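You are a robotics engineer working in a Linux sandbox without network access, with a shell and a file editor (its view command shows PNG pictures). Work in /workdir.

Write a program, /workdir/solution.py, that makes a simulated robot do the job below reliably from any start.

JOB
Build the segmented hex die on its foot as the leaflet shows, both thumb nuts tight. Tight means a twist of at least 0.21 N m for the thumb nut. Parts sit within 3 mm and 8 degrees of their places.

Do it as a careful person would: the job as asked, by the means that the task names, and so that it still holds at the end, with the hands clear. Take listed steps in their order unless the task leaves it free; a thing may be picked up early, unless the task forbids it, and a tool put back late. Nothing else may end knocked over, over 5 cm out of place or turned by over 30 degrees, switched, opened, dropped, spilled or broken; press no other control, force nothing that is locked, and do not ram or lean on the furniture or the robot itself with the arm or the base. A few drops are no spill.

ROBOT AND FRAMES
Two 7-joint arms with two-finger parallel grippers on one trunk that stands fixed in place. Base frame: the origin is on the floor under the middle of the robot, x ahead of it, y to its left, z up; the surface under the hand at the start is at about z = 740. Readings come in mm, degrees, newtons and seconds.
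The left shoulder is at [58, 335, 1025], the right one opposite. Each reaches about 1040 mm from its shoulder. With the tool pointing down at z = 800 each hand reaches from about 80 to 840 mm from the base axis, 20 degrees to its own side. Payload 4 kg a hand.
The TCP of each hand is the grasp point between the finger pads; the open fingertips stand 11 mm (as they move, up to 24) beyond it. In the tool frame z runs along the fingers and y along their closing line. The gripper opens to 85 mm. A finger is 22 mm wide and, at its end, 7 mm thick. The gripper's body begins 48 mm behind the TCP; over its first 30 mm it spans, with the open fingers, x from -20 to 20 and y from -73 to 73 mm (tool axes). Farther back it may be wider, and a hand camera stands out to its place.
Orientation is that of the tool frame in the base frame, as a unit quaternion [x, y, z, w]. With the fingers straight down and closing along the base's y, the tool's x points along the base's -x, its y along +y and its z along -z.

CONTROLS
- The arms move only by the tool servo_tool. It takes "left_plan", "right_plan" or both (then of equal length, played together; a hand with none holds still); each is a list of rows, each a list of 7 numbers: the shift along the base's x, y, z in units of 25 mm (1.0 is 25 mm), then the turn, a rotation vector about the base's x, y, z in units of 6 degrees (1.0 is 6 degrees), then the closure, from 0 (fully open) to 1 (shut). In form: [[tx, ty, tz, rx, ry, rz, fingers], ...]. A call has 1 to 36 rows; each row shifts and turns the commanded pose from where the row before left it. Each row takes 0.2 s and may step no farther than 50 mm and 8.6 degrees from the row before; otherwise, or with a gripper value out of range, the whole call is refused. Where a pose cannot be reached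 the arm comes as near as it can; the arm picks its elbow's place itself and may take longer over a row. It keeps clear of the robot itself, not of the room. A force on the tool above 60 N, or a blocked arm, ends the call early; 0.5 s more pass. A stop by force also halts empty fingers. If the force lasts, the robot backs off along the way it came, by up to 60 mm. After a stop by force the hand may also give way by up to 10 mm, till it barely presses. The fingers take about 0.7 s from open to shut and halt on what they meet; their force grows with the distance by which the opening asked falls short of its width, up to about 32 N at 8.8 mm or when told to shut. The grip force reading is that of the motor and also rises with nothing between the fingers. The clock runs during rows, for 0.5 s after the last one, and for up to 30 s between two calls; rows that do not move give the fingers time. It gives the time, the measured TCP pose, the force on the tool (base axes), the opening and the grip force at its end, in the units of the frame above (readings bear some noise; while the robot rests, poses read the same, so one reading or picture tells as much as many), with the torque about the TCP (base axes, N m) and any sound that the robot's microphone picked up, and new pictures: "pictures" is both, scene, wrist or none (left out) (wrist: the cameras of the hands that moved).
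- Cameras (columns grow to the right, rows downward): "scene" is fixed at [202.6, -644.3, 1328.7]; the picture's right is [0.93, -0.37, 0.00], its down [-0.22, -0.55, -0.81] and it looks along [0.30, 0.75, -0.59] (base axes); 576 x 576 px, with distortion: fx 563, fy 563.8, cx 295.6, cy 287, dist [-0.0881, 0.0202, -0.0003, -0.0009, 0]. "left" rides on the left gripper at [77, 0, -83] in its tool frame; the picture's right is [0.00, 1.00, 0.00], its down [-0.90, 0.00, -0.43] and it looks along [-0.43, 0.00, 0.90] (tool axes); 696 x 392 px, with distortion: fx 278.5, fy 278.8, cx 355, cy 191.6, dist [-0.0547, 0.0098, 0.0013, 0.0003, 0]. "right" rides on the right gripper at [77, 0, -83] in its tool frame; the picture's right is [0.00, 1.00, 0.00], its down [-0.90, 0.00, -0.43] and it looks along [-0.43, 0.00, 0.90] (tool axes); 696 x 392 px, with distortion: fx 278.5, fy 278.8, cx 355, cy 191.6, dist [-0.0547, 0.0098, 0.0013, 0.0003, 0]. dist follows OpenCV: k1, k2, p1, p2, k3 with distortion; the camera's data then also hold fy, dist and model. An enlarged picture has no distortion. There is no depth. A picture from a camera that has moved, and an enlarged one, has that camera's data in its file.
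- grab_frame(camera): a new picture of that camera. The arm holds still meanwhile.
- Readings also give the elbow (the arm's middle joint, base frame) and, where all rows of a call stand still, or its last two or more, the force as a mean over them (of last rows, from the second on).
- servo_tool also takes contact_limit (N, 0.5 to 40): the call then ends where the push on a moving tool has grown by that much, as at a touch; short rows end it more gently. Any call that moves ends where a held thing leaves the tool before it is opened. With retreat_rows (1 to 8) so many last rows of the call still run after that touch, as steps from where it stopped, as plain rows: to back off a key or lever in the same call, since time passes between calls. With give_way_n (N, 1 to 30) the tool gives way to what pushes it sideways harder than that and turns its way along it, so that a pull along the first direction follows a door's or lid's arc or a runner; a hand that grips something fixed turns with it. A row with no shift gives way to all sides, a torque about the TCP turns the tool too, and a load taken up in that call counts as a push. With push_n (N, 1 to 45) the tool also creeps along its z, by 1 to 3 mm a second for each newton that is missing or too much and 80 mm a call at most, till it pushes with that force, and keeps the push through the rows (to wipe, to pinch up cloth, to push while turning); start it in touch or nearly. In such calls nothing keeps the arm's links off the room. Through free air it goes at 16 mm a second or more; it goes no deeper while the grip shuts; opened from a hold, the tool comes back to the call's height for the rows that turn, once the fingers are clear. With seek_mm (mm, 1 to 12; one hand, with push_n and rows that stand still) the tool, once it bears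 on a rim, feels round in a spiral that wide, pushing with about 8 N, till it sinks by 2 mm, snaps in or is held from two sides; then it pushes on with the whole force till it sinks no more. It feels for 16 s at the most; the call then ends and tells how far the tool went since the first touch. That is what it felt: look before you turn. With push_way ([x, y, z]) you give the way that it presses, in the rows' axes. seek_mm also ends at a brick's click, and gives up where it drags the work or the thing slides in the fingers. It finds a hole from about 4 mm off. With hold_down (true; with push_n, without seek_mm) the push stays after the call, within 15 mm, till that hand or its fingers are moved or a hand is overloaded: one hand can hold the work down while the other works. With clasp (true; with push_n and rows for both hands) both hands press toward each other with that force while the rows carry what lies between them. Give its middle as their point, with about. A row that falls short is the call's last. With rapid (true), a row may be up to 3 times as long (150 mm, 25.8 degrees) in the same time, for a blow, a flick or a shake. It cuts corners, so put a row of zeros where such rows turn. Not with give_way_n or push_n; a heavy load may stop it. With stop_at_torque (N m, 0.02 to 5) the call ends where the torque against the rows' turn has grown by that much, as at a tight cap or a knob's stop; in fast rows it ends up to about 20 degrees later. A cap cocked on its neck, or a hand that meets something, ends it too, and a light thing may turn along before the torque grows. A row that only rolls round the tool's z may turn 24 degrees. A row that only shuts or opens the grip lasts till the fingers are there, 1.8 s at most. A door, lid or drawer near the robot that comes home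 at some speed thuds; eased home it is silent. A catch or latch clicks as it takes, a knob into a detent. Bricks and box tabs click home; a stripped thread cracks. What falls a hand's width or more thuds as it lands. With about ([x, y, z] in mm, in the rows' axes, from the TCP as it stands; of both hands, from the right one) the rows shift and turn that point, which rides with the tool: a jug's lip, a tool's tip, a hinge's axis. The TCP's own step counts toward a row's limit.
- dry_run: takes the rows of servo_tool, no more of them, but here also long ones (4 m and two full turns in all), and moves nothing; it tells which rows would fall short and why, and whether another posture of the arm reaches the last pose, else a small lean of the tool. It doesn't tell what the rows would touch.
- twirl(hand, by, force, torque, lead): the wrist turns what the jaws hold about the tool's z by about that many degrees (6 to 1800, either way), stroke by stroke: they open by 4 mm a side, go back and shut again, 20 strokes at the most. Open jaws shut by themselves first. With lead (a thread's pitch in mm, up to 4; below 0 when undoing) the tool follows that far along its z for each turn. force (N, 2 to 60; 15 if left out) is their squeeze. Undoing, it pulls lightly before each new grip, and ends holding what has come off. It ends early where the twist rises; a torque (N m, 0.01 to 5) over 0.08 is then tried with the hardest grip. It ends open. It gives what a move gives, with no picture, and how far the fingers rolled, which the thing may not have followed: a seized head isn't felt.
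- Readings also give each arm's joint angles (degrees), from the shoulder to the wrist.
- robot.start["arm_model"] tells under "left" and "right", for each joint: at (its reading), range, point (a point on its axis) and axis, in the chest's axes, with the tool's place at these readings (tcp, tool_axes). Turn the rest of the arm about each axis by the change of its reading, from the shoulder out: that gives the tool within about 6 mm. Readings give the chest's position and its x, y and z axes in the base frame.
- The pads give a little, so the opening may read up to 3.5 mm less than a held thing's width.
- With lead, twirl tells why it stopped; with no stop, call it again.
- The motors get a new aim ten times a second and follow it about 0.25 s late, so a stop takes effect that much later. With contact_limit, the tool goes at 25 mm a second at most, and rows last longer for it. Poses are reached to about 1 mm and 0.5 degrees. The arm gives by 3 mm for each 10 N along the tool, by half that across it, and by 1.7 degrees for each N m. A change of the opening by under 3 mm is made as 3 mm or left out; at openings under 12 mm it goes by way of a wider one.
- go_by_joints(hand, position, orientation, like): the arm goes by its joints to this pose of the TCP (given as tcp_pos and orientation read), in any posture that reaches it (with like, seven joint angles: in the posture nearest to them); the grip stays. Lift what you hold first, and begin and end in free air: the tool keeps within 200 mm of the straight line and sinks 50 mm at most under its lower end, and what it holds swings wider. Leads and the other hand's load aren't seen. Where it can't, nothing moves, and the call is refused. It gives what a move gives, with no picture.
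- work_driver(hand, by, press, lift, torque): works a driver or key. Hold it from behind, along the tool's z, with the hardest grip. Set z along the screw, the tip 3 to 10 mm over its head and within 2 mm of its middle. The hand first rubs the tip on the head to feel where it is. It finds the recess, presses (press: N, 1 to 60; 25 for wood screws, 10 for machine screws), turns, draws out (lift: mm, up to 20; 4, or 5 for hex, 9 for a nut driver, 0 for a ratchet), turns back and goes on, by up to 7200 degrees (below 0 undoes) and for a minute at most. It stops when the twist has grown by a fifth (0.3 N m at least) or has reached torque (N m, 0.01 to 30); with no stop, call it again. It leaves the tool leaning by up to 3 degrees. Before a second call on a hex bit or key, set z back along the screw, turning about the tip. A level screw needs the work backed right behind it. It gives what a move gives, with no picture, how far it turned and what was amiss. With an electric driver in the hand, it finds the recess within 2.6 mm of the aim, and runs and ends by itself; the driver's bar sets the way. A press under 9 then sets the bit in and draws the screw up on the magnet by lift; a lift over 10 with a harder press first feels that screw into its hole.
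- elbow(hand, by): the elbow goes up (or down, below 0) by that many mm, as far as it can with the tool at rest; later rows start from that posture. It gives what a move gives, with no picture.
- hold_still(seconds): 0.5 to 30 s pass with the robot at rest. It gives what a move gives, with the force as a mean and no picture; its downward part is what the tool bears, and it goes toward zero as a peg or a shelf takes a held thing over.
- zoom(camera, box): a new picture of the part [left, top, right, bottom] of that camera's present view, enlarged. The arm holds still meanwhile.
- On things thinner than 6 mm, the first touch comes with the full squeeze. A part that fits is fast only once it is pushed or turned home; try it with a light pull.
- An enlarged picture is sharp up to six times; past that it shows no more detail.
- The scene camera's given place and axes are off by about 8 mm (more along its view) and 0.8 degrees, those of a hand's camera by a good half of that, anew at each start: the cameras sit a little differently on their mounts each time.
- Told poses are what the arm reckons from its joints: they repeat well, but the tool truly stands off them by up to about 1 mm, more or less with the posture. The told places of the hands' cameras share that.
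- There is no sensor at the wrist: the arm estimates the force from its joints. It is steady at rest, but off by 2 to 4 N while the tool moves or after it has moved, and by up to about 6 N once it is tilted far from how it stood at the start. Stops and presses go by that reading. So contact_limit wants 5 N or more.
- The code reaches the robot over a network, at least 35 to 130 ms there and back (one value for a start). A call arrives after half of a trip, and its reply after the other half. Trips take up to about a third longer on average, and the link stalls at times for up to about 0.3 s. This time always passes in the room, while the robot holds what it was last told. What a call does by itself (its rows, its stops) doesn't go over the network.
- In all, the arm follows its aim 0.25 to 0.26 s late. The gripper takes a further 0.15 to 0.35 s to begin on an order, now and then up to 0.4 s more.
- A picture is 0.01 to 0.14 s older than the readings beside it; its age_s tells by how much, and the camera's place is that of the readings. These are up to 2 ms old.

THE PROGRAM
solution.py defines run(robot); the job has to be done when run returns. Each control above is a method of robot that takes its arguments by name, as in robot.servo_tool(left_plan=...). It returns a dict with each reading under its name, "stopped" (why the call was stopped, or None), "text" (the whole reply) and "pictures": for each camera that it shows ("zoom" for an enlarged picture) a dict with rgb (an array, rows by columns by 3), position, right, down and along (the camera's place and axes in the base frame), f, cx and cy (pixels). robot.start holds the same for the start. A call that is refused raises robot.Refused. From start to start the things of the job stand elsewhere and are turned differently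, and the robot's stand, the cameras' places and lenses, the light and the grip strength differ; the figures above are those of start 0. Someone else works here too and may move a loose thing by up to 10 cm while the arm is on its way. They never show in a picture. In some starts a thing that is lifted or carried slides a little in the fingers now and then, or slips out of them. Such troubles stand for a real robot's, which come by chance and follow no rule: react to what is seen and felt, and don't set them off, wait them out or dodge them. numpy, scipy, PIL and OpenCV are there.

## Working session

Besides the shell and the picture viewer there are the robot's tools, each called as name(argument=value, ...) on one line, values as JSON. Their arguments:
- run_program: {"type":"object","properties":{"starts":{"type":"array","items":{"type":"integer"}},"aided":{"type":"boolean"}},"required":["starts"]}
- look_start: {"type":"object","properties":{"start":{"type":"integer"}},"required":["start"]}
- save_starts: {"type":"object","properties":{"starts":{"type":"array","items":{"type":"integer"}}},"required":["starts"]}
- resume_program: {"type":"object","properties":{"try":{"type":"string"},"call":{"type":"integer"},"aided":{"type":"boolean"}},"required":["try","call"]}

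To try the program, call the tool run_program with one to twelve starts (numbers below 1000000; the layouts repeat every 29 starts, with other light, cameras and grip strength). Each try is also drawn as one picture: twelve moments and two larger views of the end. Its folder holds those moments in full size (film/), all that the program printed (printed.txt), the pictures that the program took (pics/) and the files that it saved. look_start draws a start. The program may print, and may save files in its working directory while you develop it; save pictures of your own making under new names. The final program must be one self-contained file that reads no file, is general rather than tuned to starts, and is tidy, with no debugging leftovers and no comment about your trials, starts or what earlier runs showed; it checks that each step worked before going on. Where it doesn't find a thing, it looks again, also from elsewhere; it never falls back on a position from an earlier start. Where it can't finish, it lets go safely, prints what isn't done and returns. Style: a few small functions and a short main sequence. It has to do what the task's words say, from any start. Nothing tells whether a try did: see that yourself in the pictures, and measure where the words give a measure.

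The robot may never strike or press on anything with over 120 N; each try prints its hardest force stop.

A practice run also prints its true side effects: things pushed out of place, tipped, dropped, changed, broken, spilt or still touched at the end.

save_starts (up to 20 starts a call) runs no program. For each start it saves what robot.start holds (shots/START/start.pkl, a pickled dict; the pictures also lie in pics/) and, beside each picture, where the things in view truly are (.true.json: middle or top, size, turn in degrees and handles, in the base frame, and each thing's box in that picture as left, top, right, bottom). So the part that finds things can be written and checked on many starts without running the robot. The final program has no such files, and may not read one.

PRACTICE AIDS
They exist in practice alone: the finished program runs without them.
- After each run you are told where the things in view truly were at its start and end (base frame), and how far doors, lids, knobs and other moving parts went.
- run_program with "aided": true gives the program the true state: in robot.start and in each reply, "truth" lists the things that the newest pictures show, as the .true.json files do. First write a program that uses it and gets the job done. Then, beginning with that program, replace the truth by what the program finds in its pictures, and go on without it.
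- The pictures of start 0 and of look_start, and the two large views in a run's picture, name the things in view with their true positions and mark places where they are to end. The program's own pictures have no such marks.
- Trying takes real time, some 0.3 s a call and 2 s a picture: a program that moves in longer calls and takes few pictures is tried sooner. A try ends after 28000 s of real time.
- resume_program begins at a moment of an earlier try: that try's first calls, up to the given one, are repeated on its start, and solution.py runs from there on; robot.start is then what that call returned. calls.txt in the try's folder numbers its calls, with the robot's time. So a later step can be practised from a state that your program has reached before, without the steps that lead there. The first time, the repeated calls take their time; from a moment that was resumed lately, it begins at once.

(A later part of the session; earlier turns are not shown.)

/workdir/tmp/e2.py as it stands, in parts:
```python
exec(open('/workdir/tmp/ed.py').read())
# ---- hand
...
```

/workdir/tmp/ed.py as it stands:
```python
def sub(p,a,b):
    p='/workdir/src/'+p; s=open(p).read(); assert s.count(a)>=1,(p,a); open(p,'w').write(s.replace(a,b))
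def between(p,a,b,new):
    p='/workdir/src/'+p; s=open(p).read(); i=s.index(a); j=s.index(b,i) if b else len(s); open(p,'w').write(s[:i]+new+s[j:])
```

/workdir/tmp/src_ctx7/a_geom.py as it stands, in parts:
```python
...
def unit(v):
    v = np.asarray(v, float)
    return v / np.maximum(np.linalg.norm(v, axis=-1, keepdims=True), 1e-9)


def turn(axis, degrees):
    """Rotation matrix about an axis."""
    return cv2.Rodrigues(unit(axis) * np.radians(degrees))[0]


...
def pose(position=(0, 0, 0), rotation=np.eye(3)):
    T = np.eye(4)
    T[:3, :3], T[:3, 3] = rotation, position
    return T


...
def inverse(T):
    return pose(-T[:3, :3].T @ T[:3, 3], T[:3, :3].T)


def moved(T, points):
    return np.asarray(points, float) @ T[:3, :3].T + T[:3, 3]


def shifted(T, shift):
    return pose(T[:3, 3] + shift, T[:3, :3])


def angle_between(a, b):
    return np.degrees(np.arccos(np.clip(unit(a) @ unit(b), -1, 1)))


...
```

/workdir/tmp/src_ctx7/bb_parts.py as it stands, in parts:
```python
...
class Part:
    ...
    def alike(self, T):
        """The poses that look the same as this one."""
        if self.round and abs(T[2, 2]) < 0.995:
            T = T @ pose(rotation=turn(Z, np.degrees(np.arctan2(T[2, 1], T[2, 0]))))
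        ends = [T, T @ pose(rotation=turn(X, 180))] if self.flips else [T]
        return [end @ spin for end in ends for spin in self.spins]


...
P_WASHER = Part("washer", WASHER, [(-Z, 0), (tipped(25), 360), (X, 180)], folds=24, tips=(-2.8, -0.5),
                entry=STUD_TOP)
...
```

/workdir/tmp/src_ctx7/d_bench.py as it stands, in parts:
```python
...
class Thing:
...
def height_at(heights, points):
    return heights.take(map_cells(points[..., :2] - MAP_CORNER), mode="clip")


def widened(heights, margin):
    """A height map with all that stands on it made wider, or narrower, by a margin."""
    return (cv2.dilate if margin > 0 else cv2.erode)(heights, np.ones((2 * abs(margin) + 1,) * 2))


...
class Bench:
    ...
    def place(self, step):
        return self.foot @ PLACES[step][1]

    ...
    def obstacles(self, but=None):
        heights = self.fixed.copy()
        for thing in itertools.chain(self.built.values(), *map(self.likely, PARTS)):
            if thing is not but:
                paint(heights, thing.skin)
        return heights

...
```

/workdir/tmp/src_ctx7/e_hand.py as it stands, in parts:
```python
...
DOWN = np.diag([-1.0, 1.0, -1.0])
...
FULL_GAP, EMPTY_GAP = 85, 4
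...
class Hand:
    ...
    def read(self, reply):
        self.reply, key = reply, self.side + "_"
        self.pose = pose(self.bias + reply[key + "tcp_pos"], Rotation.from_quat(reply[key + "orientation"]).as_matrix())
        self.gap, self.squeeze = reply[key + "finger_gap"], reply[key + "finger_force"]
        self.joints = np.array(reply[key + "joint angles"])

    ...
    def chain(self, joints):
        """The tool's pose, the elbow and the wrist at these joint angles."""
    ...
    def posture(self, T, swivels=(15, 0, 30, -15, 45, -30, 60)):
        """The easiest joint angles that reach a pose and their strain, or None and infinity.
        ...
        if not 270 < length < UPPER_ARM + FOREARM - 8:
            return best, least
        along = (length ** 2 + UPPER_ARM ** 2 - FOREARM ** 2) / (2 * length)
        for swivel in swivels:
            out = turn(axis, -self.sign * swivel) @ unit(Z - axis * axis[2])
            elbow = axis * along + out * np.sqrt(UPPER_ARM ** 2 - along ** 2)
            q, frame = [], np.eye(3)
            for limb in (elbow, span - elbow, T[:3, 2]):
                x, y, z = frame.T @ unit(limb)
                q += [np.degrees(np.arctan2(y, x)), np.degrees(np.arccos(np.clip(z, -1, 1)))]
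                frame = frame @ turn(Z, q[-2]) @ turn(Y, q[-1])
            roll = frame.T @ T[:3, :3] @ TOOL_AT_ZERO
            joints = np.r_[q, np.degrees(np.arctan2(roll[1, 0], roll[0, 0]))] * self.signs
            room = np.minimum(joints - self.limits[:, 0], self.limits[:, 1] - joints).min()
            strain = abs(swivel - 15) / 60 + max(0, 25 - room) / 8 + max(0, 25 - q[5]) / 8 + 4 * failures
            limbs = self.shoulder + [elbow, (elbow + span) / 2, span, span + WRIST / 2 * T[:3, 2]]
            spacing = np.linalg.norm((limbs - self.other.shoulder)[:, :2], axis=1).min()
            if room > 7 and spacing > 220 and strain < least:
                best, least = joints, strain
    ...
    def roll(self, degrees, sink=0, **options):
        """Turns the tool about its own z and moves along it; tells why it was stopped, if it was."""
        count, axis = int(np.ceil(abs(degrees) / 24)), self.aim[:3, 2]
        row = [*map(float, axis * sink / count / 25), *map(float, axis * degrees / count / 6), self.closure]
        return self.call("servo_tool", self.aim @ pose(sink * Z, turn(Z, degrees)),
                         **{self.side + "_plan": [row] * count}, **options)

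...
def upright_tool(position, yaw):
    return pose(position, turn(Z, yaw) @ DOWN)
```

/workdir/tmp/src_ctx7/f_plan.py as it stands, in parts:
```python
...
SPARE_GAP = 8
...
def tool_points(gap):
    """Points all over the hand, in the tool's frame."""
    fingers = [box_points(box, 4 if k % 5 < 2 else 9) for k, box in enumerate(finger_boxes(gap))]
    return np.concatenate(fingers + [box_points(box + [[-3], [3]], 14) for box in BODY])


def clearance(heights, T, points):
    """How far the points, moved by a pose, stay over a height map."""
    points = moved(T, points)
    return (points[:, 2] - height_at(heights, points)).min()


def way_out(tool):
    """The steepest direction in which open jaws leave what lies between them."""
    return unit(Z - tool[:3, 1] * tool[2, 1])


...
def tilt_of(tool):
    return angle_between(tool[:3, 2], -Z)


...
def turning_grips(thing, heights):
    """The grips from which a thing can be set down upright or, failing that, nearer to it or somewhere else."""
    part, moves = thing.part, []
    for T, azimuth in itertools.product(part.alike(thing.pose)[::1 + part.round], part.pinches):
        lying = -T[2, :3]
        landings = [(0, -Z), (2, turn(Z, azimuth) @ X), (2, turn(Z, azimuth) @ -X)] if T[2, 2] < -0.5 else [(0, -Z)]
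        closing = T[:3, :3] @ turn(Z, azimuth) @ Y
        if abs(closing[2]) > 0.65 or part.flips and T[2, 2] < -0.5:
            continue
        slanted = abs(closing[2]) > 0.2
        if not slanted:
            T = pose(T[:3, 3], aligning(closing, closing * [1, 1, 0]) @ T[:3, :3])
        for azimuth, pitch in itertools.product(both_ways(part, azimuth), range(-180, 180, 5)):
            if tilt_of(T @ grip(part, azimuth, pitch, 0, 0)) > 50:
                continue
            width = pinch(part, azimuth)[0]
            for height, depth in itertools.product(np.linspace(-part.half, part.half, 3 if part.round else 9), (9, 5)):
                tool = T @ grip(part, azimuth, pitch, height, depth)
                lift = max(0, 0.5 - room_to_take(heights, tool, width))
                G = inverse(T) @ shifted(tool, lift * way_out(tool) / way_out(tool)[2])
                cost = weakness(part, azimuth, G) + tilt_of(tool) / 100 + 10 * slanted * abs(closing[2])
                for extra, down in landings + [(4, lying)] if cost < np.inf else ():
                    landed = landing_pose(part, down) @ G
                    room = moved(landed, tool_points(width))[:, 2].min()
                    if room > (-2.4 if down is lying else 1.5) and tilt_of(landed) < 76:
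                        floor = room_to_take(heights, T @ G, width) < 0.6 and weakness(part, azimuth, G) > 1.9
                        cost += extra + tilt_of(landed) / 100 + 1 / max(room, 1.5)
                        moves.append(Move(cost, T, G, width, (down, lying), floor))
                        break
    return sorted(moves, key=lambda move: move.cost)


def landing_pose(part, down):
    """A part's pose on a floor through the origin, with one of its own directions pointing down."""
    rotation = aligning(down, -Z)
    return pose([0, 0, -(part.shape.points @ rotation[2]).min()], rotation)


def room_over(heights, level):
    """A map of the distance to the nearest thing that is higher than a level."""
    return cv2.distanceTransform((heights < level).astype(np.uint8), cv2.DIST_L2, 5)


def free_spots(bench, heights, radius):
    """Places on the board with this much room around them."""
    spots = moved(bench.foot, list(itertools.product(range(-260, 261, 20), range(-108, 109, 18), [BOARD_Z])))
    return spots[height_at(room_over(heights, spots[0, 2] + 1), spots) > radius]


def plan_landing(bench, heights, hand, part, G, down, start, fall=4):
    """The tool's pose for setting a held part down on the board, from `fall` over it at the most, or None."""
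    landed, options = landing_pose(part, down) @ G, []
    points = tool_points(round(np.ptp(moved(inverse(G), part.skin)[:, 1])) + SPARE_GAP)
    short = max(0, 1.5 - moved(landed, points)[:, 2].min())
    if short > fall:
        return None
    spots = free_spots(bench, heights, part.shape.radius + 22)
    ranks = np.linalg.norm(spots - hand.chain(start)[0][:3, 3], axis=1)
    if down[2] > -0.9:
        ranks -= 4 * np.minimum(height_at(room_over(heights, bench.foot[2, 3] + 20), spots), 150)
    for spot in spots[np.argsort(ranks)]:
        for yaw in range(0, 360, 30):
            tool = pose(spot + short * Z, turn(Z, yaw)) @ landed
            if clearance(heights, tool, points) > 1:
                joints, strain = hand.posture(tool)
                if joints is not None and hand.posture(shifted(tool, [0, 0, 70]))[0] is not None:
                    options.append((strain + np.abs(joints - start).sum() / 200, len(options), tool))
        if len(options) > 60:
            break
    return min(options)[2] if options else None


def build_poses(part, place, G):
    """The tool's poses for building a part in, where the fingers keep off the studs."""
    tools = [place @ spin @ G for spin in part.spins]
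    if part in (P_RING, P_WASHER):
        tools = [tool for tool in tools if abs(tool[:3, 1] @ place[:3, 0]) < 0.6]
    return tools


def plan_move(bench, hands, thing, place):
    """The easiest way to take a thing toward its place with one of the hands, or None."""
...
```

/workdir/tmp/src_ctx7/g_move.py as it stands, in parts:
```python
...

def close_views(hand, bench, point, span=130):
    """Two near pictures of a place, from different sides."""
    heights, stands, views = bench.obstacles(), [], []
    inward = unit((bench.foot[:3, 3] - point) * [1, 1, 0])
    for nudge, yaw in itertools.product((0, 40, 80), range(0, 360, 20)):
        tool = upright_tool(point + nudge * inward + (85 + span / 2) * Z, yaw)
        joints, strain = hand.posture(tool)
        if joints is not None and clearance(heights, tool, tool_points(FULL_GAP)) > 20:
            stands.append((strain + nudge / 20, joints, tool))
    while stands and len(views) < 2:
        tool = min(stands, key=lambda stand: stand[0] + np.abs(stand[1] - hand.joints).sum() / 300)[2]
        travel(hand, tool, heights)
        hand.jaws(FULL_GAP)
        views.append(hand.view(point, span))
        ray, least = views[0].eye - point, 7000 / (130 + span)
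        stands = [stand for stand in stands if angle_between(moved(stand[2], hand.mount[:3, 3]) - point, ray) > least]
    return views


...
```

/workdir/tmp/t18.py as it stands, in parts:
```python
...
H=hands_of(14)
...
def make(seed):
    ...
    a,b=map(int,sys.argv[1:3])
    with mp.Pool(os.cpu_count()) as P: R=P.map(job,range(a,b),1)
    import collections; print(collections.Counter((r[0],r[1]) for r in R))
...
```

```bash
cd /workdir; cat tmp/ed.py; python - <<'E'
exec(open('/workdir/tmp/ed.py').read())
import re
def rep(f,a,b):
    s=open(f).read(); assert s.count(a)==1,(f,a,s.count(a)); open(f,'w').write(s.replace(a,b))
f='src/f_plan.py'
rep(f,"""        lying = -T[2, :3]
        landings = [(0, -Z), (2, turn(Z, azimuth) @ X), (2, turn(Z, azimuth) @ -X)] if T[2, 2] < -0.5 else [(0, -Z)]
""","""        lying, sides = -T[2, :3], [turn(Z, azimuth) @ way for way in (X, -X) if T[2, 2] < -0.5]
        landings = [(0, -Z, 1.5), *((2, side, 1.5) for side in sides), (3, -Z, -2.4), (4, lying, -2.4)]
""")
rep(f,"for extra, down in landings + [(4, lying)] if cost < np.inf else ():","for extra, down, least_room in landings if cost < np.inf else ():")
rep(f,"if room > (-2.4 if down is lying else 1.5) and tilt_of(landed) < 76:","if room > least_room and tilt_of(landed) < 76:")
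rep(f,"""    ranks = np.linalg.norm(spots - hand.chain(start)[0][:3, 3], axis=1)
""","""    reach = np.linalg.norm((spots - hand.shoulder)[:, :2], axis=1)
    ranks = np.linalg.norm(spots - hand.chain(start)[0][:3, 3], axis=1) + 5 * np.abs(reach - np.clip(reach, 430, 590))
""")
f='src/g_move.py'
rep(f,"""    for nudge, yaw in itertools.product((0, 40, 80), range(0, 360, 20)):
        tool = upright_tool(point + nudge * inward + (85 + span / 2) * Z, yaw)
""","""    for (nudge, rise), yaw in itertools.product(((0, 0), (40, 0), (80, 0), (40, 60), (80, 100)), range(0, 360, 20)):
        tool = upright_tool(point + nudge * inward + (85 + span / 2 + rise) * Z, yaw)
""")
rep(f,"stands.append((strain + nudge / 20, joints, tool))","stands.append((strain + (nudge + rise) / 20, joints, tool))")
E
time timeout 570 python tmp/t18.py 0 600
```

```text
def sub(p,a,b):
    p='/workdir/src/'+p; s=open(p).read(); assert s.count(a)>=1,(p,a); open(p,'w').write(s.replace(a,b))
def between(p,a,b,new):
    p='/workdir/src/'+p; s=open(p).read(); i=s.index(a); j=s.index(b,i) if b else len(s); open(p,'w').write(s[:i]+new+s[j:])
Counter({('ok', 0): 351, ('ok', 1): 202, ('ok', 2): 24, ('LOOP', 5): 20, ('NOPLAN', 0): 3})
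LOOP 5 7 foot[555.  10.] washer k1 [ 468. -158.  775.] -> [ 465. -170.](90) -> [ 465. -170.](90) -> [ 465. -170.](90) -> [ 465. -170.](90) -> [ 465. -170.](90) -> [ 465. -170.](90)
LOOP 5 11 foot[ 405. -140.] washer k1 [250. 185. 763.] -> [333. 120.](90) -> [387.  80.](90) -> [387.  80.](90) -> [387.  80.](90) -> [387.  80.](90) -> [387.  80.](90)
LOOP 5 31 foot[455.  60.] washer k1 [ 533. -290.  763.] -> [ 509. -200.](90) -> [ 509. -200.](90) -> [ 509. -200.](90) -> [ 509. -200.](90) -> [ 509. -200.](90) -> [ 509. -200.](90)
LOOP 5 147 foot[405.  60.] washer k1 [491. -16. 775.] -> [ 477. -120.](90) -> [ 477. -140.](90) -> [ 477. -140.](90) -> [ 477. -140.](90) -> [ 477. -140.](90) -> [ 477. -140.](90)
LOOP 5 193 foot[505. -40.] washer k1 [314.  -5. 763.] -> [397. 100.](90) -> [451. 160.](90) -> [451. 160.](90) -> [451. 160.](90) -> [451. 160.](90) -> [451. 160.](90)
LOOP 5 271 foot[555.  10.] washer k1 [414. 384. 763.] -> [483. 270.](90) -> [483. 270.](90) -> [483. 270.](90) -> [483. 270.](90) -> [483. 270.](90) -> [483. 270.](90)
LOOP 5 294 foot[405.  10.] washer k1 [332. 241. 775.] -> [315. 210.](90) -> [315. 210.](90) -> [315. 210.](90) -> [315. 210.](90) -> [315. 210.](90) -> [315. 210.](90)
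ok 1 306 foot[ 555. -140.] hex bar k0 [762. 125. 770.] VIEWS0 -> [555.  40.](0)
LOOP 5 314 foot[455.  60.] washer k1 [ 292. -117.  763.] -> [ 455. -160.](90) -> [ 455. -160.](90) -> [ 455. -160.](90) -> [ 455. -160.](90) -> [ 455. -160.](90) -> [ 455. -160.](90)
NOPLAN 0 327 foot[405.  10.] segment k2 [456. 321. 747.]
LOOP 5 330 foot[455.  60.] washer k1 [ 302. -272.  763.] -> [ 347. -180.](90) -> [ 455. -160.](90) -> [ 455. -160.](90) -> [ 455. -160.](90) -> [ 455. -160.](90) -> [ 455. -160.](90)
LOOP 5 356 foot[405. -90.] washer k1 [363. 131. 775.] -> [405. 150.](90) -> [405. 150.](90) -> [405. 150.](90) -> [405. 150.](90) -> [405. 150.](90) -> [405. 150.](90)
LOOP 5 363 foot[405.  60.] washer k1 [503. 105. 775.] -> [513. 120.](90) -> [513. 120.](90) -> [513. 120.](90) -> [513. 120.](90) -> [513. 120.](90) -> [513. 120.](90)
LOOP 5 368 foot[555. -90.] washer k1 [ 574. -333.  775.] -> [ 573. -310.](90) -> [ 573. -310.](90) -> [ 573. -310.](90) -> [ 573. -310.](90) -> [ 573. -310.](90) -> [ 573. -310.](90)
LOOP 5 399 foot[555.  10.] washer k1 [ 461. -188.  775.] -> [ 465. -190.](90) -> [ 465. -190.](90) -> [ 465. -190.](90) -> [ 465. -190.](90) -> [ 465. -190.](90) -> [ 465. -190.](90)
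LOOP 5 406 foot[ 555. -140.] washer k1 [769.  31. 763.] VIEWS0 -> [573.  60.](90) -> [573.  60.](90) -> [573.  60.](90) -> [573.  60.](90) -> [573.  60.](90) -> [573.  60.](90)
LOOP 5 415 foot[405.  10.] washer k1 [578. 330. 763.] -> [513. 110.](90) -> [513. 110.](90) -> [513. 110.](90) -> [513. 110.](90) -> [513. 110.](90) -> [513. 110.](90)
LOOP 5 431 foot[ 505. -140.] washer k1 [336. 154. 763.] -> [415. 100.](90) -> [415.  80.](90) -> [415.  80.](90) -> [415.  80.](90) -> [415.  80.](90) -> [415.  80.](90)
LOOP 5 487 foot[455. -40.] washer k1 [ 587. -399.  763.] -> [ 509. -300.](90) -> [ 509. -300.](90) -> [ 509. -300.](90) -> [ 509. -300.](90) -> [ 509. -300.](90) -> [ 509. -300.](90)
NOPLAN 0 564 foot[405.  10.] clamp plate k0 [354. 111. 756.]
LOOP 5 584 foot[405.  60.] washer k1 [418. 246. 775.] -> [423. 260.](90) -> [423. 260.](90) -> [423. 260.](90) -> [423. 260.](90) -> [423. 260.](90) -> [423. 260.](90)
LOOP 5 588 foot[405.  60.] washer k1 [558. 128. 763.] -> [513.  60.](90) -> [513.  60.](90) -> [513.  60.](90) -> [513.  60.](90) -> [513.  60.](90) -> [513.  60.](90)
LOOP 5 593 foot[555.  10.] washer k1 [ 552. -351.  763.] -> [ 537. -250.](90) -> [ 537. -250.](90) -> [ 537. -250.](90) -> [ 537. -250.](90) -> [ 537. -250.](90) -> [ 537. -250.](90)
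NOPLAN 0 598 foot[405.  60.] clamp plate k0 [470. -26. 756.]
real	9m22.733s
user	17m58.219s
sys	0m5.821s
```

```bash
cd /workdir; cat > tmp/t19.py <<'E'
exec(open('/workdir/tmp/t18.py').read().split("if __name__")[0])
import collections
B,t,k=make(7); B.loose=[t]; hs=widened(B.obstacles(but=t),2)
ms=turning_grips(t,hs)
print(collections.Counter((tuple(np.round(m.downs[0]).astype(int).tolist()),) for m in ms))
for m in ms[:6]+[m for m in ms if m.downs[0][2]<-.9][:8]: print(m.cost,m.downs,tilt_of(m.T@m.G),m.G[:3,3],[h.posture(m.T@m.G)[0] is not None for h in H])
print([np.round(T[:3,:3],2) for T in P_WASHER.alike(t.pose)[::2]][:3])
E
python tmp/t19.py
```

```text
Counter({((1, 0, 0),): 544, ((-1, 0, 0),): 442, ((-1, -1, 0),): 204, ((1, -1, 0),): 102, ((0, 0, -1),): 4})
5.680020321627172 (array([-1., -0., -0.]), array([-1., -0., -0.])) 0.0 [16.41  0.   -4.5 ] [True, True]
5.680020321627172 (array([-1., -0., -0.]), array([-1., -0., -0.])) 0.0 [16.41  0.    0.  ] [True, True]
5.680020321627172 (array([-1., -0., -0.]), array([-1., -0., -0.])) 0.0 [16.41  0.    4.5 ] [True, True]
5.680020321627172 (array([ 1.,  0., -0.]), array([ 1.,  0., -0.])) 0.0 [-16.41   0.    -4.5 ] [True, True]
5.680020321627172 (array([ 1.,  0., -0.]), array([ 1.,  0., -0.])) 0.0 [-16.41   0.     0.  ] [True, True]
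5.680020321627172 (array([ 1.,  0., -0.]), array([ 1.,  0., -0.])) 0.0 [-16.41   0.     4.5 ] [True, True]
6.235716387959866 (array([-0., -0., -1.]), array([-1.,  0.,  0.])) 45.00000000000001 [11.6  0.  16.1] [True, False]
6.235716387959866 (array([-0., -0., -1.]), array([ 1., -0.,  0.])) 45.00000000000001 [-11.6   0.   16.1] [True, False]
6.235716387959867 (array([-0., -0., -1.]), array([-1., -0., -0.])) 45.0 [11.6 -0.  16.1] [True, True]
6.235716387959867 (array([-0., -0., -1.]), array([ 1.,  0., -0.])) 45.0 [-11.6   0.   16.1] [True, True]
[array([[-0.  ,  1.  , -0.03],
       [-0.  ,  0.03,  1.  ],
       [ 1.  ,  0.  ,  0.  ]]), array([[ 0.5 ,  0.87, -0.03],
       [ 0.02,  0.03,  1.  ],
       [ 0.87, -0.5 ,  0.  ]]), array([[ 0.87,  0.5 , -0.03],
       [ 0.03,  0.02,  1.  ],
       [ 0.5 , -0.87,  0.  ]])]
```

```bash
cd /workdir; python - <<'E'
exec(open('/workdir/tmp/ed.py').read())
sub('f_plan.py',"(3, -Z, -2.4), (4, lying, -2.4)]","(2.5, -Z, -2.4), (5.5, lying, -2.4)]")
between('g_move.py',"    for (nudge, rise), yaw in","    while stands","""    for (nudge, rise), yaw in itertools.product(DETOURS, range(0, 360, 20)):
        tool = upright_tool(point + nudge * inward + (85 + span / 2 + rise) * Z, yaw)
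        (joints, strain), seen = hand.posture(tool), moved(inverse(tool @ hand.mount), point)
        if joints is not None and abs(seen[1]) < 0.55 * seen[2] and clearance(heights, tool, tool_points(FULL_GAP)) > 20:
            stands.append((strain + (nudge + rise) / 20, joints, tool))
""")
sub('g_move.py',"""def close_views(hand, bench, point, span=130):
    \"\"\"Two near pictures of a place, from different sides.\"\"\"
""","""DETOURS = (0, 0), (40, 0), (80, 0), (40, 60), (80, 100), (160, 40)


def close_views(hand, bench, point, span=130):
    \"\"\"Two near pictures of a place, from different sides; if need be from nearer the foot and from higher up.\"\"\"
""")
E
sed -i 's/R=P.map(job,range(a,b),1)/R=P.map(job,range(a,b) if len(sys.argv)<4 else [int(x) for x in sys.argv[3].split(",")],1)/' tmp/t18.py
time python tmp/t18.py 0 0 7,11,31,35,147,157,189,193,223,254,271,294,297,306,406,487,593;  time timeout 500 python tmp/t18.py 600 1000
```

```text
Counter({('ok', 1): 14, ('ok', 2): 3})
ok 1 306 foot[ 555. -140.] hex bar k0 [762. 125. 770.] VIEWS0 -> [555.  40.](0)
ok 1 406 foot[ 555. -140.] washer k1 [769.  31. 763.] VIEWS0 -> [537.  20.](0)
Counter({('ok', 0): 236, ('ok', 1): 132, ('ok', 2): 25, ('NOPLAN', 0): 3, ('LOOP', 5): 3, ('ok', 3): 1})
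NOPLAN 0 644 foot[455.  10.] clamp plate k0 [ 370. -314.  744.]
LOOP 5 656 foot[ 405. -140.] thumb nut k2 [ 305. -318.  766.] -> [ 477. -360.](90) -> [ 477. -360.](90) -> [ 477. -360.](90) -> [ 477. -360.](90) -> [ 477. -360.](90) -> [ 477. -360.](90)
LOOP 5 724 foot[ 405. -140.] washer k1 [ 574. -392.  763.] -> [ 513. -380.](90) -> [ 513. -400.](90) -> [ 513. -400.](90) -> [ 513. -400.](90) -> [ 513. -400.](90) -> [ 513. -400.](90)
NOPLAN 0 725 foot[405. -40.] clamp plate k0 [ 239. -178.  744.]
ok 3 760 foot[405.  60.] thumb nut k1 [323. 129. 760.] -> [ 297. -140.](90) -> [ 441. -160.](90) -> [ 423. -140.](0)
NOPLAN 0 776 foot[ 505. -140.] segment k3 [657. -90. 748.]
LOOP 5 929 foot[405. -90.] washer k1 [ 605. -381.  763.] -> [ 513. -350.](90) -> [ 495. -350.](90) -> [ 495. -350.](90) -> [ 495. -350.](90) -> [ 495. -350.](90) -> [ 495. -350.](90)
ok 1 953 foot[555. -90.] clamp plate k0 [769. 124. 744.] VIEWS1 -> [519.  90.](0)
real	0m28.065s
user	0m53.899s
sys	0m0.418s

real	3m47.268s
user	7m25.535s
sys	0m2.341s
```

```bash
cd /workdir; python - <<'E'
exec(open('/workdir/tmp/ed.py').read())
sub('g_move.py',"inward = unit((bench.foot[:3, 3] - point) * [1, 1, 0])","inward = unit(np.array([bench.foot[0, 3], 80 * hand.sign, point[2]]) - point)")
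sub('g_move.py',"if need be from nearer the foot and from higher up","if need be from farther in and from higher up")
between('f_plan.py',"def plan_landing","def build_poses",'''def plan_landing(bench, heights, hand, part, G, down, start, fall=4):
    """The tool's pose for setting a held part down on the board, from `fall` over it at the most, or None.

    The place should suit the next grip: at an easy reach and, for a lying part, in the open and crosswise to the arm.
    """
    landed, options = landing_pose(part, down) @ G, []
    points = tool_points(round(np.ptp(moved(inverse(G), part.skin)[:, 1])) + SPARE_GAP)
    short = max(0, 1.5 - moved(landed, points)[:, 2].min())
    if short > fall:
        return None
    spots = free_spots(bench, heights, part.shape.radius + 22)
    reach = np.linalg.norm((spots - hand.shoulder)[:, :2], axis=1)
    ranks = np.linalg.norm(spots - hand.chain(start)[0][:3, 3], axis=1) + 5 * np.abs(reach - np.clip(reach, 430, 590))
    if down[2] > -0.9:
        ranks -= 4 * np.minimum(height_at(room_over(heights, bench.foot[2, 3] + 20), spots), 150)
    for spot in spots[np.argsort(ranks)]:
        for yaw in range(0, 360, 30):
            tool = pose(spot + short * Z, turn(Z, yaw)) @ landed
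            if clearance(heights, tool, points) > 1:
                joints, strain = hand.posture(tool)
                strain += 2 * abs(tool[:3, :3] @ G[2, :3] @ unit((spot - hand.shoulder) * [1, 1, 0]))
                if joints is not None and hand.posture(shifted(tool, [0, 0, 70]))[0] is not None:
                    options.append((strain + np.abs(joints - start).sum() / 200, len(options), tool))
        if len(options) > 60:
            break
    return min(options)[2] if options else None


''')
E
grep -n "def unit" -A4 src/a_geom.py
time python tmp/t18.py 0 0 7,11,31,35,147,157,189,193,223,254,271,294,297,306,406,487,593,656,724,760,929,953;  time timeout 500 python tmp/t18.py 1000 1600
```

```text
24:def unit(v):
25-    v = np.asarray(v, float)
26-    return v / np.maximum(np.linalg.norm(v, axis=-1, keepdims=True), 1e-9)
27-
28-
Counter({('ok', 1): 15, ('ok', 2): 6, ('ok', 3): 1})
ok 3 760 foot[405.  60.] thumb nut k1 [323. 129. 760.] -> [ 333. -140.](90) -> [ 441. -140.](90) -> [423. -60.](0)
Counter({('ok', 0): 353, ('ok', 1): 217, ('ok', 2): 27, ('LOOP', 5): 2, ('ok', 3): 1})
LOOP 5 1046 foot[ 405. -140.] washer k1 [ 322. -199.  775.] -> [ 297. -200.](90) -> [ 297. -200.](90) -> [ 297. -200.](90) -> [ 297. -200.](90) -> [ 297. -200.](90) -> [ 297. -200.](90)
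LOOP 5 1145 foot[405. -40.] thumb nut k2 [ 511. -182.  766.] -> [ 495. -180.](90) -> [ 495. -180.](90) -> [ 495. -180.](90) -> [ 495. -180.](90) -> [ 495. -180.](90) -> [ 495. -180.](90)
ok 3 1592 foot[405. -40.] thumb nut k1 [ 239. -132.  748.] -> [315. 140.](90) -> [423. 120.](90) -> [423.  80.](0)
real	0m24.304s
user	0m46.984s
sys	0m0.368s

real	5m1.435s
user	9m55.249s
sys	0m2.709s
```

```bash
cd /workdir; cat > tmp/t19.py <<'E'
exec(open('/workdir/tmp/t18.py').read().split("if __name__")[0])
import collections
for seed in (1145,1046):
    B,t,k=make(seed); B.loose=[t]; part=t.part
    for h in H: h.joints=h.posture(upright_tool([430,230*h.sign,1060],20*h.sign))[0]; h.pose=h.aim=h.chain(h.joints)[0]
    h=H[0]
    for n in range(2):
        B.loose=[t]; hs=widened(B.obstacles(but=t),2); ms=turning_grips(t,hs); print(t.centre,t.pose[:3,2],B.leaflet[:3,3])
        for m in [m for m in ms if m.downs[0][2]<-.9][:8]: print('  %.2f'%m.cost,tilt_of(m.T@m.G),m.G[:3,3],[h.posture(m.T@m.G)[1] for h in H],[h.posture(shifted(m.T@m.G,60*way_out(m.T@m.G)))[1] for h in H])
        m=plan_move(B,[h,h.other],t,B.place(10)); print(m.cost,m.hand.side)
        la=plan_landing(B,hs,m.hand,part,m.G,m.downs[0],m.joints); t=Thing(part,la@inverse(m.G),100,1)
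E
python tmp/t19.py
```

```text
[ 511.17 -182.14  765.69] [0.75 0.66 0.  ] [ 654.91 -122.43  875.19]
17.71647365815602 right
[ 495.   -180.    765.69] [-0.5   0.87  0.  ] [ 654.91 -122.43  875.19]
  7.81 39.99999999999996 [-19.73  -0.    19.98] [0.25, 0.5] [0.0, 0.5]
17.59848323823808 right
[ 322.41 -198.77  775.39] [0.78 0.63 0.  ] [654.91 -94.25 875.19]
  5.74 45.0 [11.6  0.  16.1] [inf, inf] [inf, inf]
  5.74 45.0 [-11.6   0.   16.1] [inf, inf] [inf, inf]
  5.75 49.999999999999986 [-10.55   0.    17.07] [inf, inf] [inf, inf]
18.615498247069947 left
[ 297.   -200.    775.39] [-0.87 -0.5  -0.  ] [654.91 -94.25 875.19]
  5.74 44.999999999999986 [11.6  0.  16.1] [inf, inf] [inf, inf]
  5.74 45.00000000000001 [-11.6   0.   16.1] [inf, inf] [inf, inf]
18.60490956855614 left
```

```bash
cd /workdir; python - <<'E'
exec(open('/workdir/tmp/ed.py').read())
between('f_plan.py',"def plan_landing","def build_poses",'''def handy(hand, heights, T):
    """Whether a part that rests in this pose is easy to take again: from above or, if it lies, aslant from its top."""
    axis = T[:3, 2] if T[2, 2] > -0.9 else Z
    rotation = turn(Z, heading(axis)) @ turn(Y, angle_between(axis, Z) / 2) @ DOWN
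    tools = [pose(T[:3, 3] + 15 * Z, rotation @ turn(Z, yaw)) for yaw in (0, 180)]
    return any(clearance(heights, tool, tool_points(40)) > 0 and hand.posture(tool)[1] < 2 for tool in tools)


def plan_landing(bench, heights, hand, part, G, down, start, fall=4):
    """The tool's pose for setting a held part down on the board, from `fall` over it at the most, or None."""
    landed, options = landing_pose(part, down) @ G, []
    points = tool_points(round(np.ptp(moved(inverse(G), part.skin)[:, 1])) + SPARE_GAP)
    short = max(0, 1.5 - moved(landed, points)[:, 2].min())
    if short > fall:
        return None
    spots = free_spots(bench, heights, part.shape.radius + 22)
    for spot in spots[np.argsort(np.linalg.norm(spots - hand.chain(start)[0][:3, 3], axis=1))]:
        for yaw in range(0, 360, 30):
            tool = pose(spot + short * Z, turn(Z, yaw)) @ landed
            if clearance(heights, tool, points) > 1:
                joints, strain = hand.posture(tool)
                if joints is not None and hand.posture(shifted(tool, [0, 0, 70]))[0] is not None:
                    awkward = not handy(hand, heights, tool @ inverse(G))
                    options.append((awkward, strain + np.abs(joints - start).sum() / 200, len(options), tool))
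        if sum(not option[0] for option in options) > 40:
            break
    return min(options)[-1] if options else None


''')
E
cat src/a_geom.py | head -80; grep -n "arctan2" src/*.py
```

```text
"""Builds the segmented hex die on its foot.

The hand cameras are calibrated on the foot, and the parts are found by fitting their edges to the pictures.
Each part is taken, stood upright if need be, lined up by sight, lowered by touch and then inspected.
Lengths are in mm, angles in degrees, and poses are 4 x 4 matrices in the base frame unless told otherwise.
"""
import collections
import contextlib
import copy
import functools
import itertools

import cv2
import numpy as np
from scipy.optimize import least_squares
from scipy.spatial import ConvexHull
from scipy.spatial.transform import Rotation

# ---------------------------------------------------------------- geometry

X, Y, Z = np.eye(3)


def unit(v):
    v = np.asarray(v, float)
    return v / np.maximum(np.linalg.norm(v, axis=-1, keepdims=True), 1e-9)


def turn(axis, degrees):
    """Rotation matrix about an axis."""
    return cv2.Rodrigues(unit(axis) * np.radians(degrees))[0]


def rotvec(matrix):
    """Rotation vector of a matrix, in degrees."""
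    return Rotation.from_matrix(matrix).as_rotvec(degrees=True)


def pose(position=(0, 0, 0), rotation=np.eye(3)):
    T = np.eye(4)
    T[:3, :3], T[:3, 3] = rotation, position
    return T


def twist(v):
    """Small motion from a shift (mm) and a rotation vector (radians)."""
    return pose(v[:3], cv2.Rodrigues(np.array(v[3:6], float))[0])


def inverse(T):
    return pose(-T[:3, :3].T @ T[:3, 3], T[:3, :3].T)


def moved(T, points):
    return np.asarray(points, float) @ T[:3, :3].T + T[:3, 3]


def shifted(T, shift):
    return pose(T[:3, 3] + shift, T[:3, :3])


def angle_between(a, b):
    return np.degrees(np.arccos(np.clip(unit(a) @ unit(b), -1, 1)))


def apart(A, B):
    """The distance and the angle between two poses."""
    return np.linalg.norm(A[:3, 3] - B[:3, 3]), np.linalg.norm(rotvec(A[:3, :3] @ B[:3, :3].T))


def aligning(a, b):
    """The smallest rotation that takes direction a to direction b."""
    axis = np.cross(a, b)
    if np.linalg.norm(axis) < 1e-6:
        axis = np.cross(a, [0.3, 0.9, 0.1])
    return turn(axis, angle_between(a, b))


RIDGE, VALLEY, SMOOTH = range(3)

src/bb_parts.py:47:            T = T @ pose(rotation=turn(Z, np.degrees(np.arctan2(T[2, 1], T[2, 0]))))
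src/c_see.py:133:        direction = np.rint(np.arctan2(run[:, 0], -run[:, 1]) / np.pi * DIRECTIONS).astype(np.int32) % DIRECTIONS
src/e_hand.py:86:                q += [np.degrees(np.arctan2(y, x)), np.degrees(np.arccos(np.clip(z, -1, 1)))]
src/e_hand.py:89:            joints = np.r_[q, np.degrees(np.arctan2(roll[1, 0], roll[0, 0]))] * self.signs
src/h_job.py:215:    tool = over_nut(centre, np.degrees(np.arctan2(-hand.aim[1, 0], -hand.aim[0, 0])))
```

```bash
cd /workdir; python - <<'E'
exec(open('/workdir/tmp/ed.py').read())
sub('a_geom.py','''def apart(A, B):''','''def heading(v):
    """The turn about z from x to a direction."""
    return np.degrees(np.arctan2(v[1], v[0]))


def apart(A, B):''')
sub('bb_parts.py',"turn(Z, np.degrees(np.arctan2(T[2, 1], T[2, 0])))","turn(Z, heading(T[2]))")
sub('e_hand.py',"np.degrees(np.arctan2(roll[1, 0], roll[0, 0]))","heading(roll[:, 0])")
sub('e_hand.py','''                x, y, z = frame.T @ unit(limb)
                q += [np.degrees(np.arctan2(y, x)), np.degrees(np.arccos(np.clip(z, -1, 1)))]
''','''                q += [heading(limb @ frame), angle_between(limb, frame[:, 2])]
''')
sub('h_job.py',"np.degrees(np.arctan2(-hand.aim[1, 0], -hand.aim[0, 0]))","heading(-hand.aim[:, 0])")
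E
grep -n "heading" src/*.py
time python tmp/t18.py 0 0 7,11,31,35,147,157,189,193,223,254,271,294,297,306,406,487,593,656,724,760,929,953,1046,1145,1592
```

```text
src/a_geom.py:66:def heading(v):
src/bb_parts.py:37:        return [[turn(Z, heading) @ turn(Y, lean) @ turn(Z, roll)
src/bb_parts.py:38:                 for heading in angles(360, step / np.sin(np.radians(lean))) for roll in rolls]
src/bb_parts.py:47:            T = T @ pose(rotation=turn(Z, heading(T[2])))
src/e_hand.py:85:                q += [heading(limb @ frame), angle_between(limb, frame[:, 2])]
src/e_hand.py:88:            joints = np.r_[q, heading(roll[:, 0])] * self.signs
src/f_plan.py:159:    rotation = turn(Z, heading(axis)) @ turn(Y, angle_between(axis, Z) / 2) @ DOWN
src/h_job.py:215:    tool = over_nut(centre, heading(-hand.aim[:, 0]))
Counter({('ok', 1): 15, ('ok', 2): 8, ('LOOP', 5): 1, ('ok', 3): 1})
LOOP 5 724 foot[ 405. -140.] washer k1 [ 574. -392.  763.] -> [ 513. -360.](90) -> [ 513. -360.](90) -> [ 513. -360.](90) -> [ 513. -360.](90) -> [ 513. -360.](90) -> [ 513. -360.](90)
ok 3 929 foot[405. -90.] washer k1 [ 605. -381.  763.] -> [ 513. -290.](90) -> [ 513. -290.](90) -> [ 513. -290.](0)
real	1m6.920s
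user	2m11.285s
sys	0m0.388s
```

```bash
cd /workdir; sed -i 's/turn(Z, heading) @ turn(Y, lean)/turn(Z, yaw) @ turn(Y, lean)/; s/for heading in angles(360, step/for yaw in angles(360, step/' src/bb_parts.py; sed -i 's/for seed in (1145,1046)/for seed in (724,929)/' tmp/t19.py; cat >> tmp/t19.py <<'E'
        print('  handy',handy(m.hand,hs,t.pose), t.pose[:3,2])
E
python tmp/t19.py
```

```text
[ 573.67 -392.25  763.39] [-0.94 -0.35  0.  ] [654.91 -82.13 875.19]
  5.74 45.00000000000003 [11.6  0.  16.1] [np.float64(1.275916333038463), inf] [np.float64(1.2804225725663798), inf]
  5.74 45.000000000000014 [-11.6   0.   16.1] [np.float64(1.8106815514514984), inf] [np.float64(1.7804225725663798), inf]
17.568396795821094 right
  handy True [-0.87 -0.5   0.  ]
[ 513.   -360.    775.39] [-0.87 -0.5   0.  ] [654.91 -82.13 875.19]
  5.74 45.00000000000004 [11.6  0.  16.1] [np.float64(2.1657896956757625), inf] [np.float64(2.113550400546817), inf]
  5.74 45.00000000000004 [-11.6   0.   16.1] [np.float64(2.1657896956757625), inf] [np.float64(2.4065428683635197), inf]
17.583472408191653 right
  handy True [-0.87 -0.5   0.  ]
[ 605.3  -380.84  763.39] [-1.    0.07  0.  ] [654.91 -95.41 875.19]
  5.74 45.0 [11.6  0.  16.1] [np.float64(1.8449047923183315), inf] [np.float64(1.5995922627707877), inf]
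  5.74 45.0 [-11.6   0.   16.1] [np.float64(1.8449047923183315), inf] [np.float64(1.5995922627707913), inf]
  5.75 50.0 [-10.55   0.    17.07] [np.float64(2.213201633350863), inf] [np.float64(2.3164222405255686), inf]
  8.57 50.0 [18.    0.   17.07] [np.float64(2.241165728731769), inf] [np.float64(2.2021265925955618), inf]
17.616288432628096 right
  handy True [-0.87  0.5   0.  ]
[ 513.   -290.    775.39] [-0.87  0.5   0.  ] [654.91 -95.41 875.19]
  5.74 45.0 [11.6  0.  16.1] [np.float64(1.950016838582826), 0.0] [np.float64(1.8993907165408395), 0.0]
  5.74 45.0 [-11.6  -0.   16.1] [np.float64(2.369488689176791), 0.0] [np.float64(1.8993907165408395), 0.0]
  5.75 50.0 [10.55  0.   17.07] [np.float64(2.085599034267286), 0.0] [np.float64(2.1332293433334293), 0.0]
  5.75 50.0 [-10.55  -0.    17.07] [np.float64(2.585599034267286), 0.0] [np.float64(2.3832293433334293), 0.0]
17.333945896259735 left
  handy False [ 0. -0.  1.]
```

```bash
cd /workdir; sed -i 's/tools = \[pose(T\[:3, 3\] + 15 \* Z/tools = [pose(T[:3, 3] + 22 * Z/; s/(5.5, lying, -2.4)/(7, lying, -2.4)/' src/f_plan.py; time python tmp/t18.py 0 0 7,11,31,35,147,157,189,193,223,254,271,294,297,306,406,487,593,656,724,760,929,953,1046,1145,1592;  time timeout 520 python tmp/t18.py 2000 2600
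```

```text
Counter({('ok', 1): 17, ('ok', 2): 8})
Counter({('ok', 0): 362, ('ok', 1): 210, ('ok', 2): 27, ('NOPLAN', 0): 1})
NOPLAN 0 2203 foot[405. -90.] segment k1 [387.   9. 759.]
real	0m35.562s
user	1m7.509s
sys	0m0.414s

real	5m5.829s
user	10m4.235s
sys	0m2.937s
```

```bash
cd /workdir; head -c 1500 tmp/t13.py; echo ------; head -c 1500 tmp/t14.py; echo -----; head -c 1500 tmp/t15.py; cat build.py
```

```text
exec(open('tmp/lib.py').read())
run='019_start8'; B=state(run,224); V=all_views(run,lambda c:c in(222,224)); H=hands_of(8)
f=B.identify(list(V.values()),B.foot[:3,3]-15*Z,(3,3),P_SEGMENT); print([(t.part.name,t.share,t.centre) for t in f])
t=[t for t in f if t.part is P_SEGMENT][0]; print(on_foot(B,t),over_place(B,t,4)); showplan(B,H,t,4)
for st in (0,1,4,5,6,8,12,17):
    lp,ls=pickle.load(open(f'tmp/bench{st}.pkl','rb')); B=Bench(pickle.load(open('tmp/mounts.pkl','rb'))[st,'right'][1]); B.stand_leaflet(lp); B.loose=[Thing(PARTS[k],*r) for k,*r in ls]; print(st)
    for part in PARTS:
        for t in B.likely(part):
            if 8<tilt(t.pose) and (tilt(t.pose)<172 or not part.flips): showplan(B,hands_of(st),t)
------
exec(open('tmp/lib.py').read())
run='020_start13'; B=state(run,648); V=all_views(run,lambda c:c in(646,648,669,671,692,694))
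print(B.built.keys(),[(len(p.skin),len(p.core),sum(map(len,p.tumbles))) for p in PARTS])
views=[V[646],V[648]]; c=B.foot[:3,3]-15*Z; part=P_PLATE
for er in (2,):
    t=time.process_time()
    floor=B.fixed.copy()
    for th in B.built.values(): paint(floor,th.skin)
    g=guesses(-widened(-floor,er),{part:part.tumbles},views,c+[36,36,0],(1,1)); print(len(g),time.process_time()-t)
    g=[x for x in g if x.evidence>0.4*x.part.shape.radius and B.has_room(x)]; print(len(g),time.process_time()-t)
    r=[(B.refined(x,views),k,x) for k,x in enumerate(g[:150])]; print(time.process_time()-t)
    r.sort(key=lambda a:-a[0].evidence)
    for th,k,x in r[:6]: print(k,'%.0f'%x.evidence,x.centre,'ev %.0f share %.2f'%(th.evidence,th.share),th.centre,'%.0f'%tilt(th.pose),B.has_room(th))
mont([draw(v,[(PLATE,r[0][0].pose)]) for v in V.values()][:4],'tmp/a.png')
th=r[0][0]; inner=th.centre+(th.skin-th.centre)*0.7
for er in (0,1,2,3):
    d=inner[:,2]+2-height_at(-widened(-B.ground,er),inner); print(er,(d<0).sum(),d.min(),moved(inverse(B.foot),inner[d.argmin()]))
print([shape.contains(moved(inverse(T), moved(th.pose,part.core))).mean() for shape, T in B.hiders()])
H=hands_of(13); B.loose=[th]; showplan(B,H,th)
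-----
exec(open('tmp/lib.py').read())
for run,st,call in (('020_start10',10,489),('020_start10',10,536),('020_start8',8,254),('020_start11',11,255),('020_start11',11,326),('020_start10',10,92)):
    H=hands_of(st); B=state(run,call); print(run,call)
    for th in B.likely(P_SEGMENT):
        if tilt(th.pose)>10: showplan(B,H,th,5)
"""build.py [final] | [RUN CALL] [+extra.py]: concatenates the sources into solution.py"""
import sys,glob,pickle,base64,re
args=sys.argv[1:]; src=''.join(open(f).read() for f in sorted(glob.glob('/workdir/src/*.py')))
extra=''.join(open(a[1:]).read() for a in args if a[0]=='+'); args=[a for a in args if a[0]!='+']
if args==['final']:
    src=src.replace('restored(hands) or explore(hands)  #D','explore(hands)')
    src=''.join(l for l in src.splitlines(True) if not l.rstrip().endswith('#D'))
else:
    src+='\n'+open('/workdir/tmp/dbg.py').read()+extra
    if args:
        st=[e for e in pickle.load(open(f'/workdir/runs/{args[0]}/log.pkl','rb')) if e['tag']=='state' and e['call']==int(args[1])][0]
        src+='STATE=%r\n'%base64.b64encode(pickle.dumps(st))
open('/workdir/solution.py','w').write(src); compile(src,'solution.py','exec'); print(len(src.splitlines()),'lines')
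```

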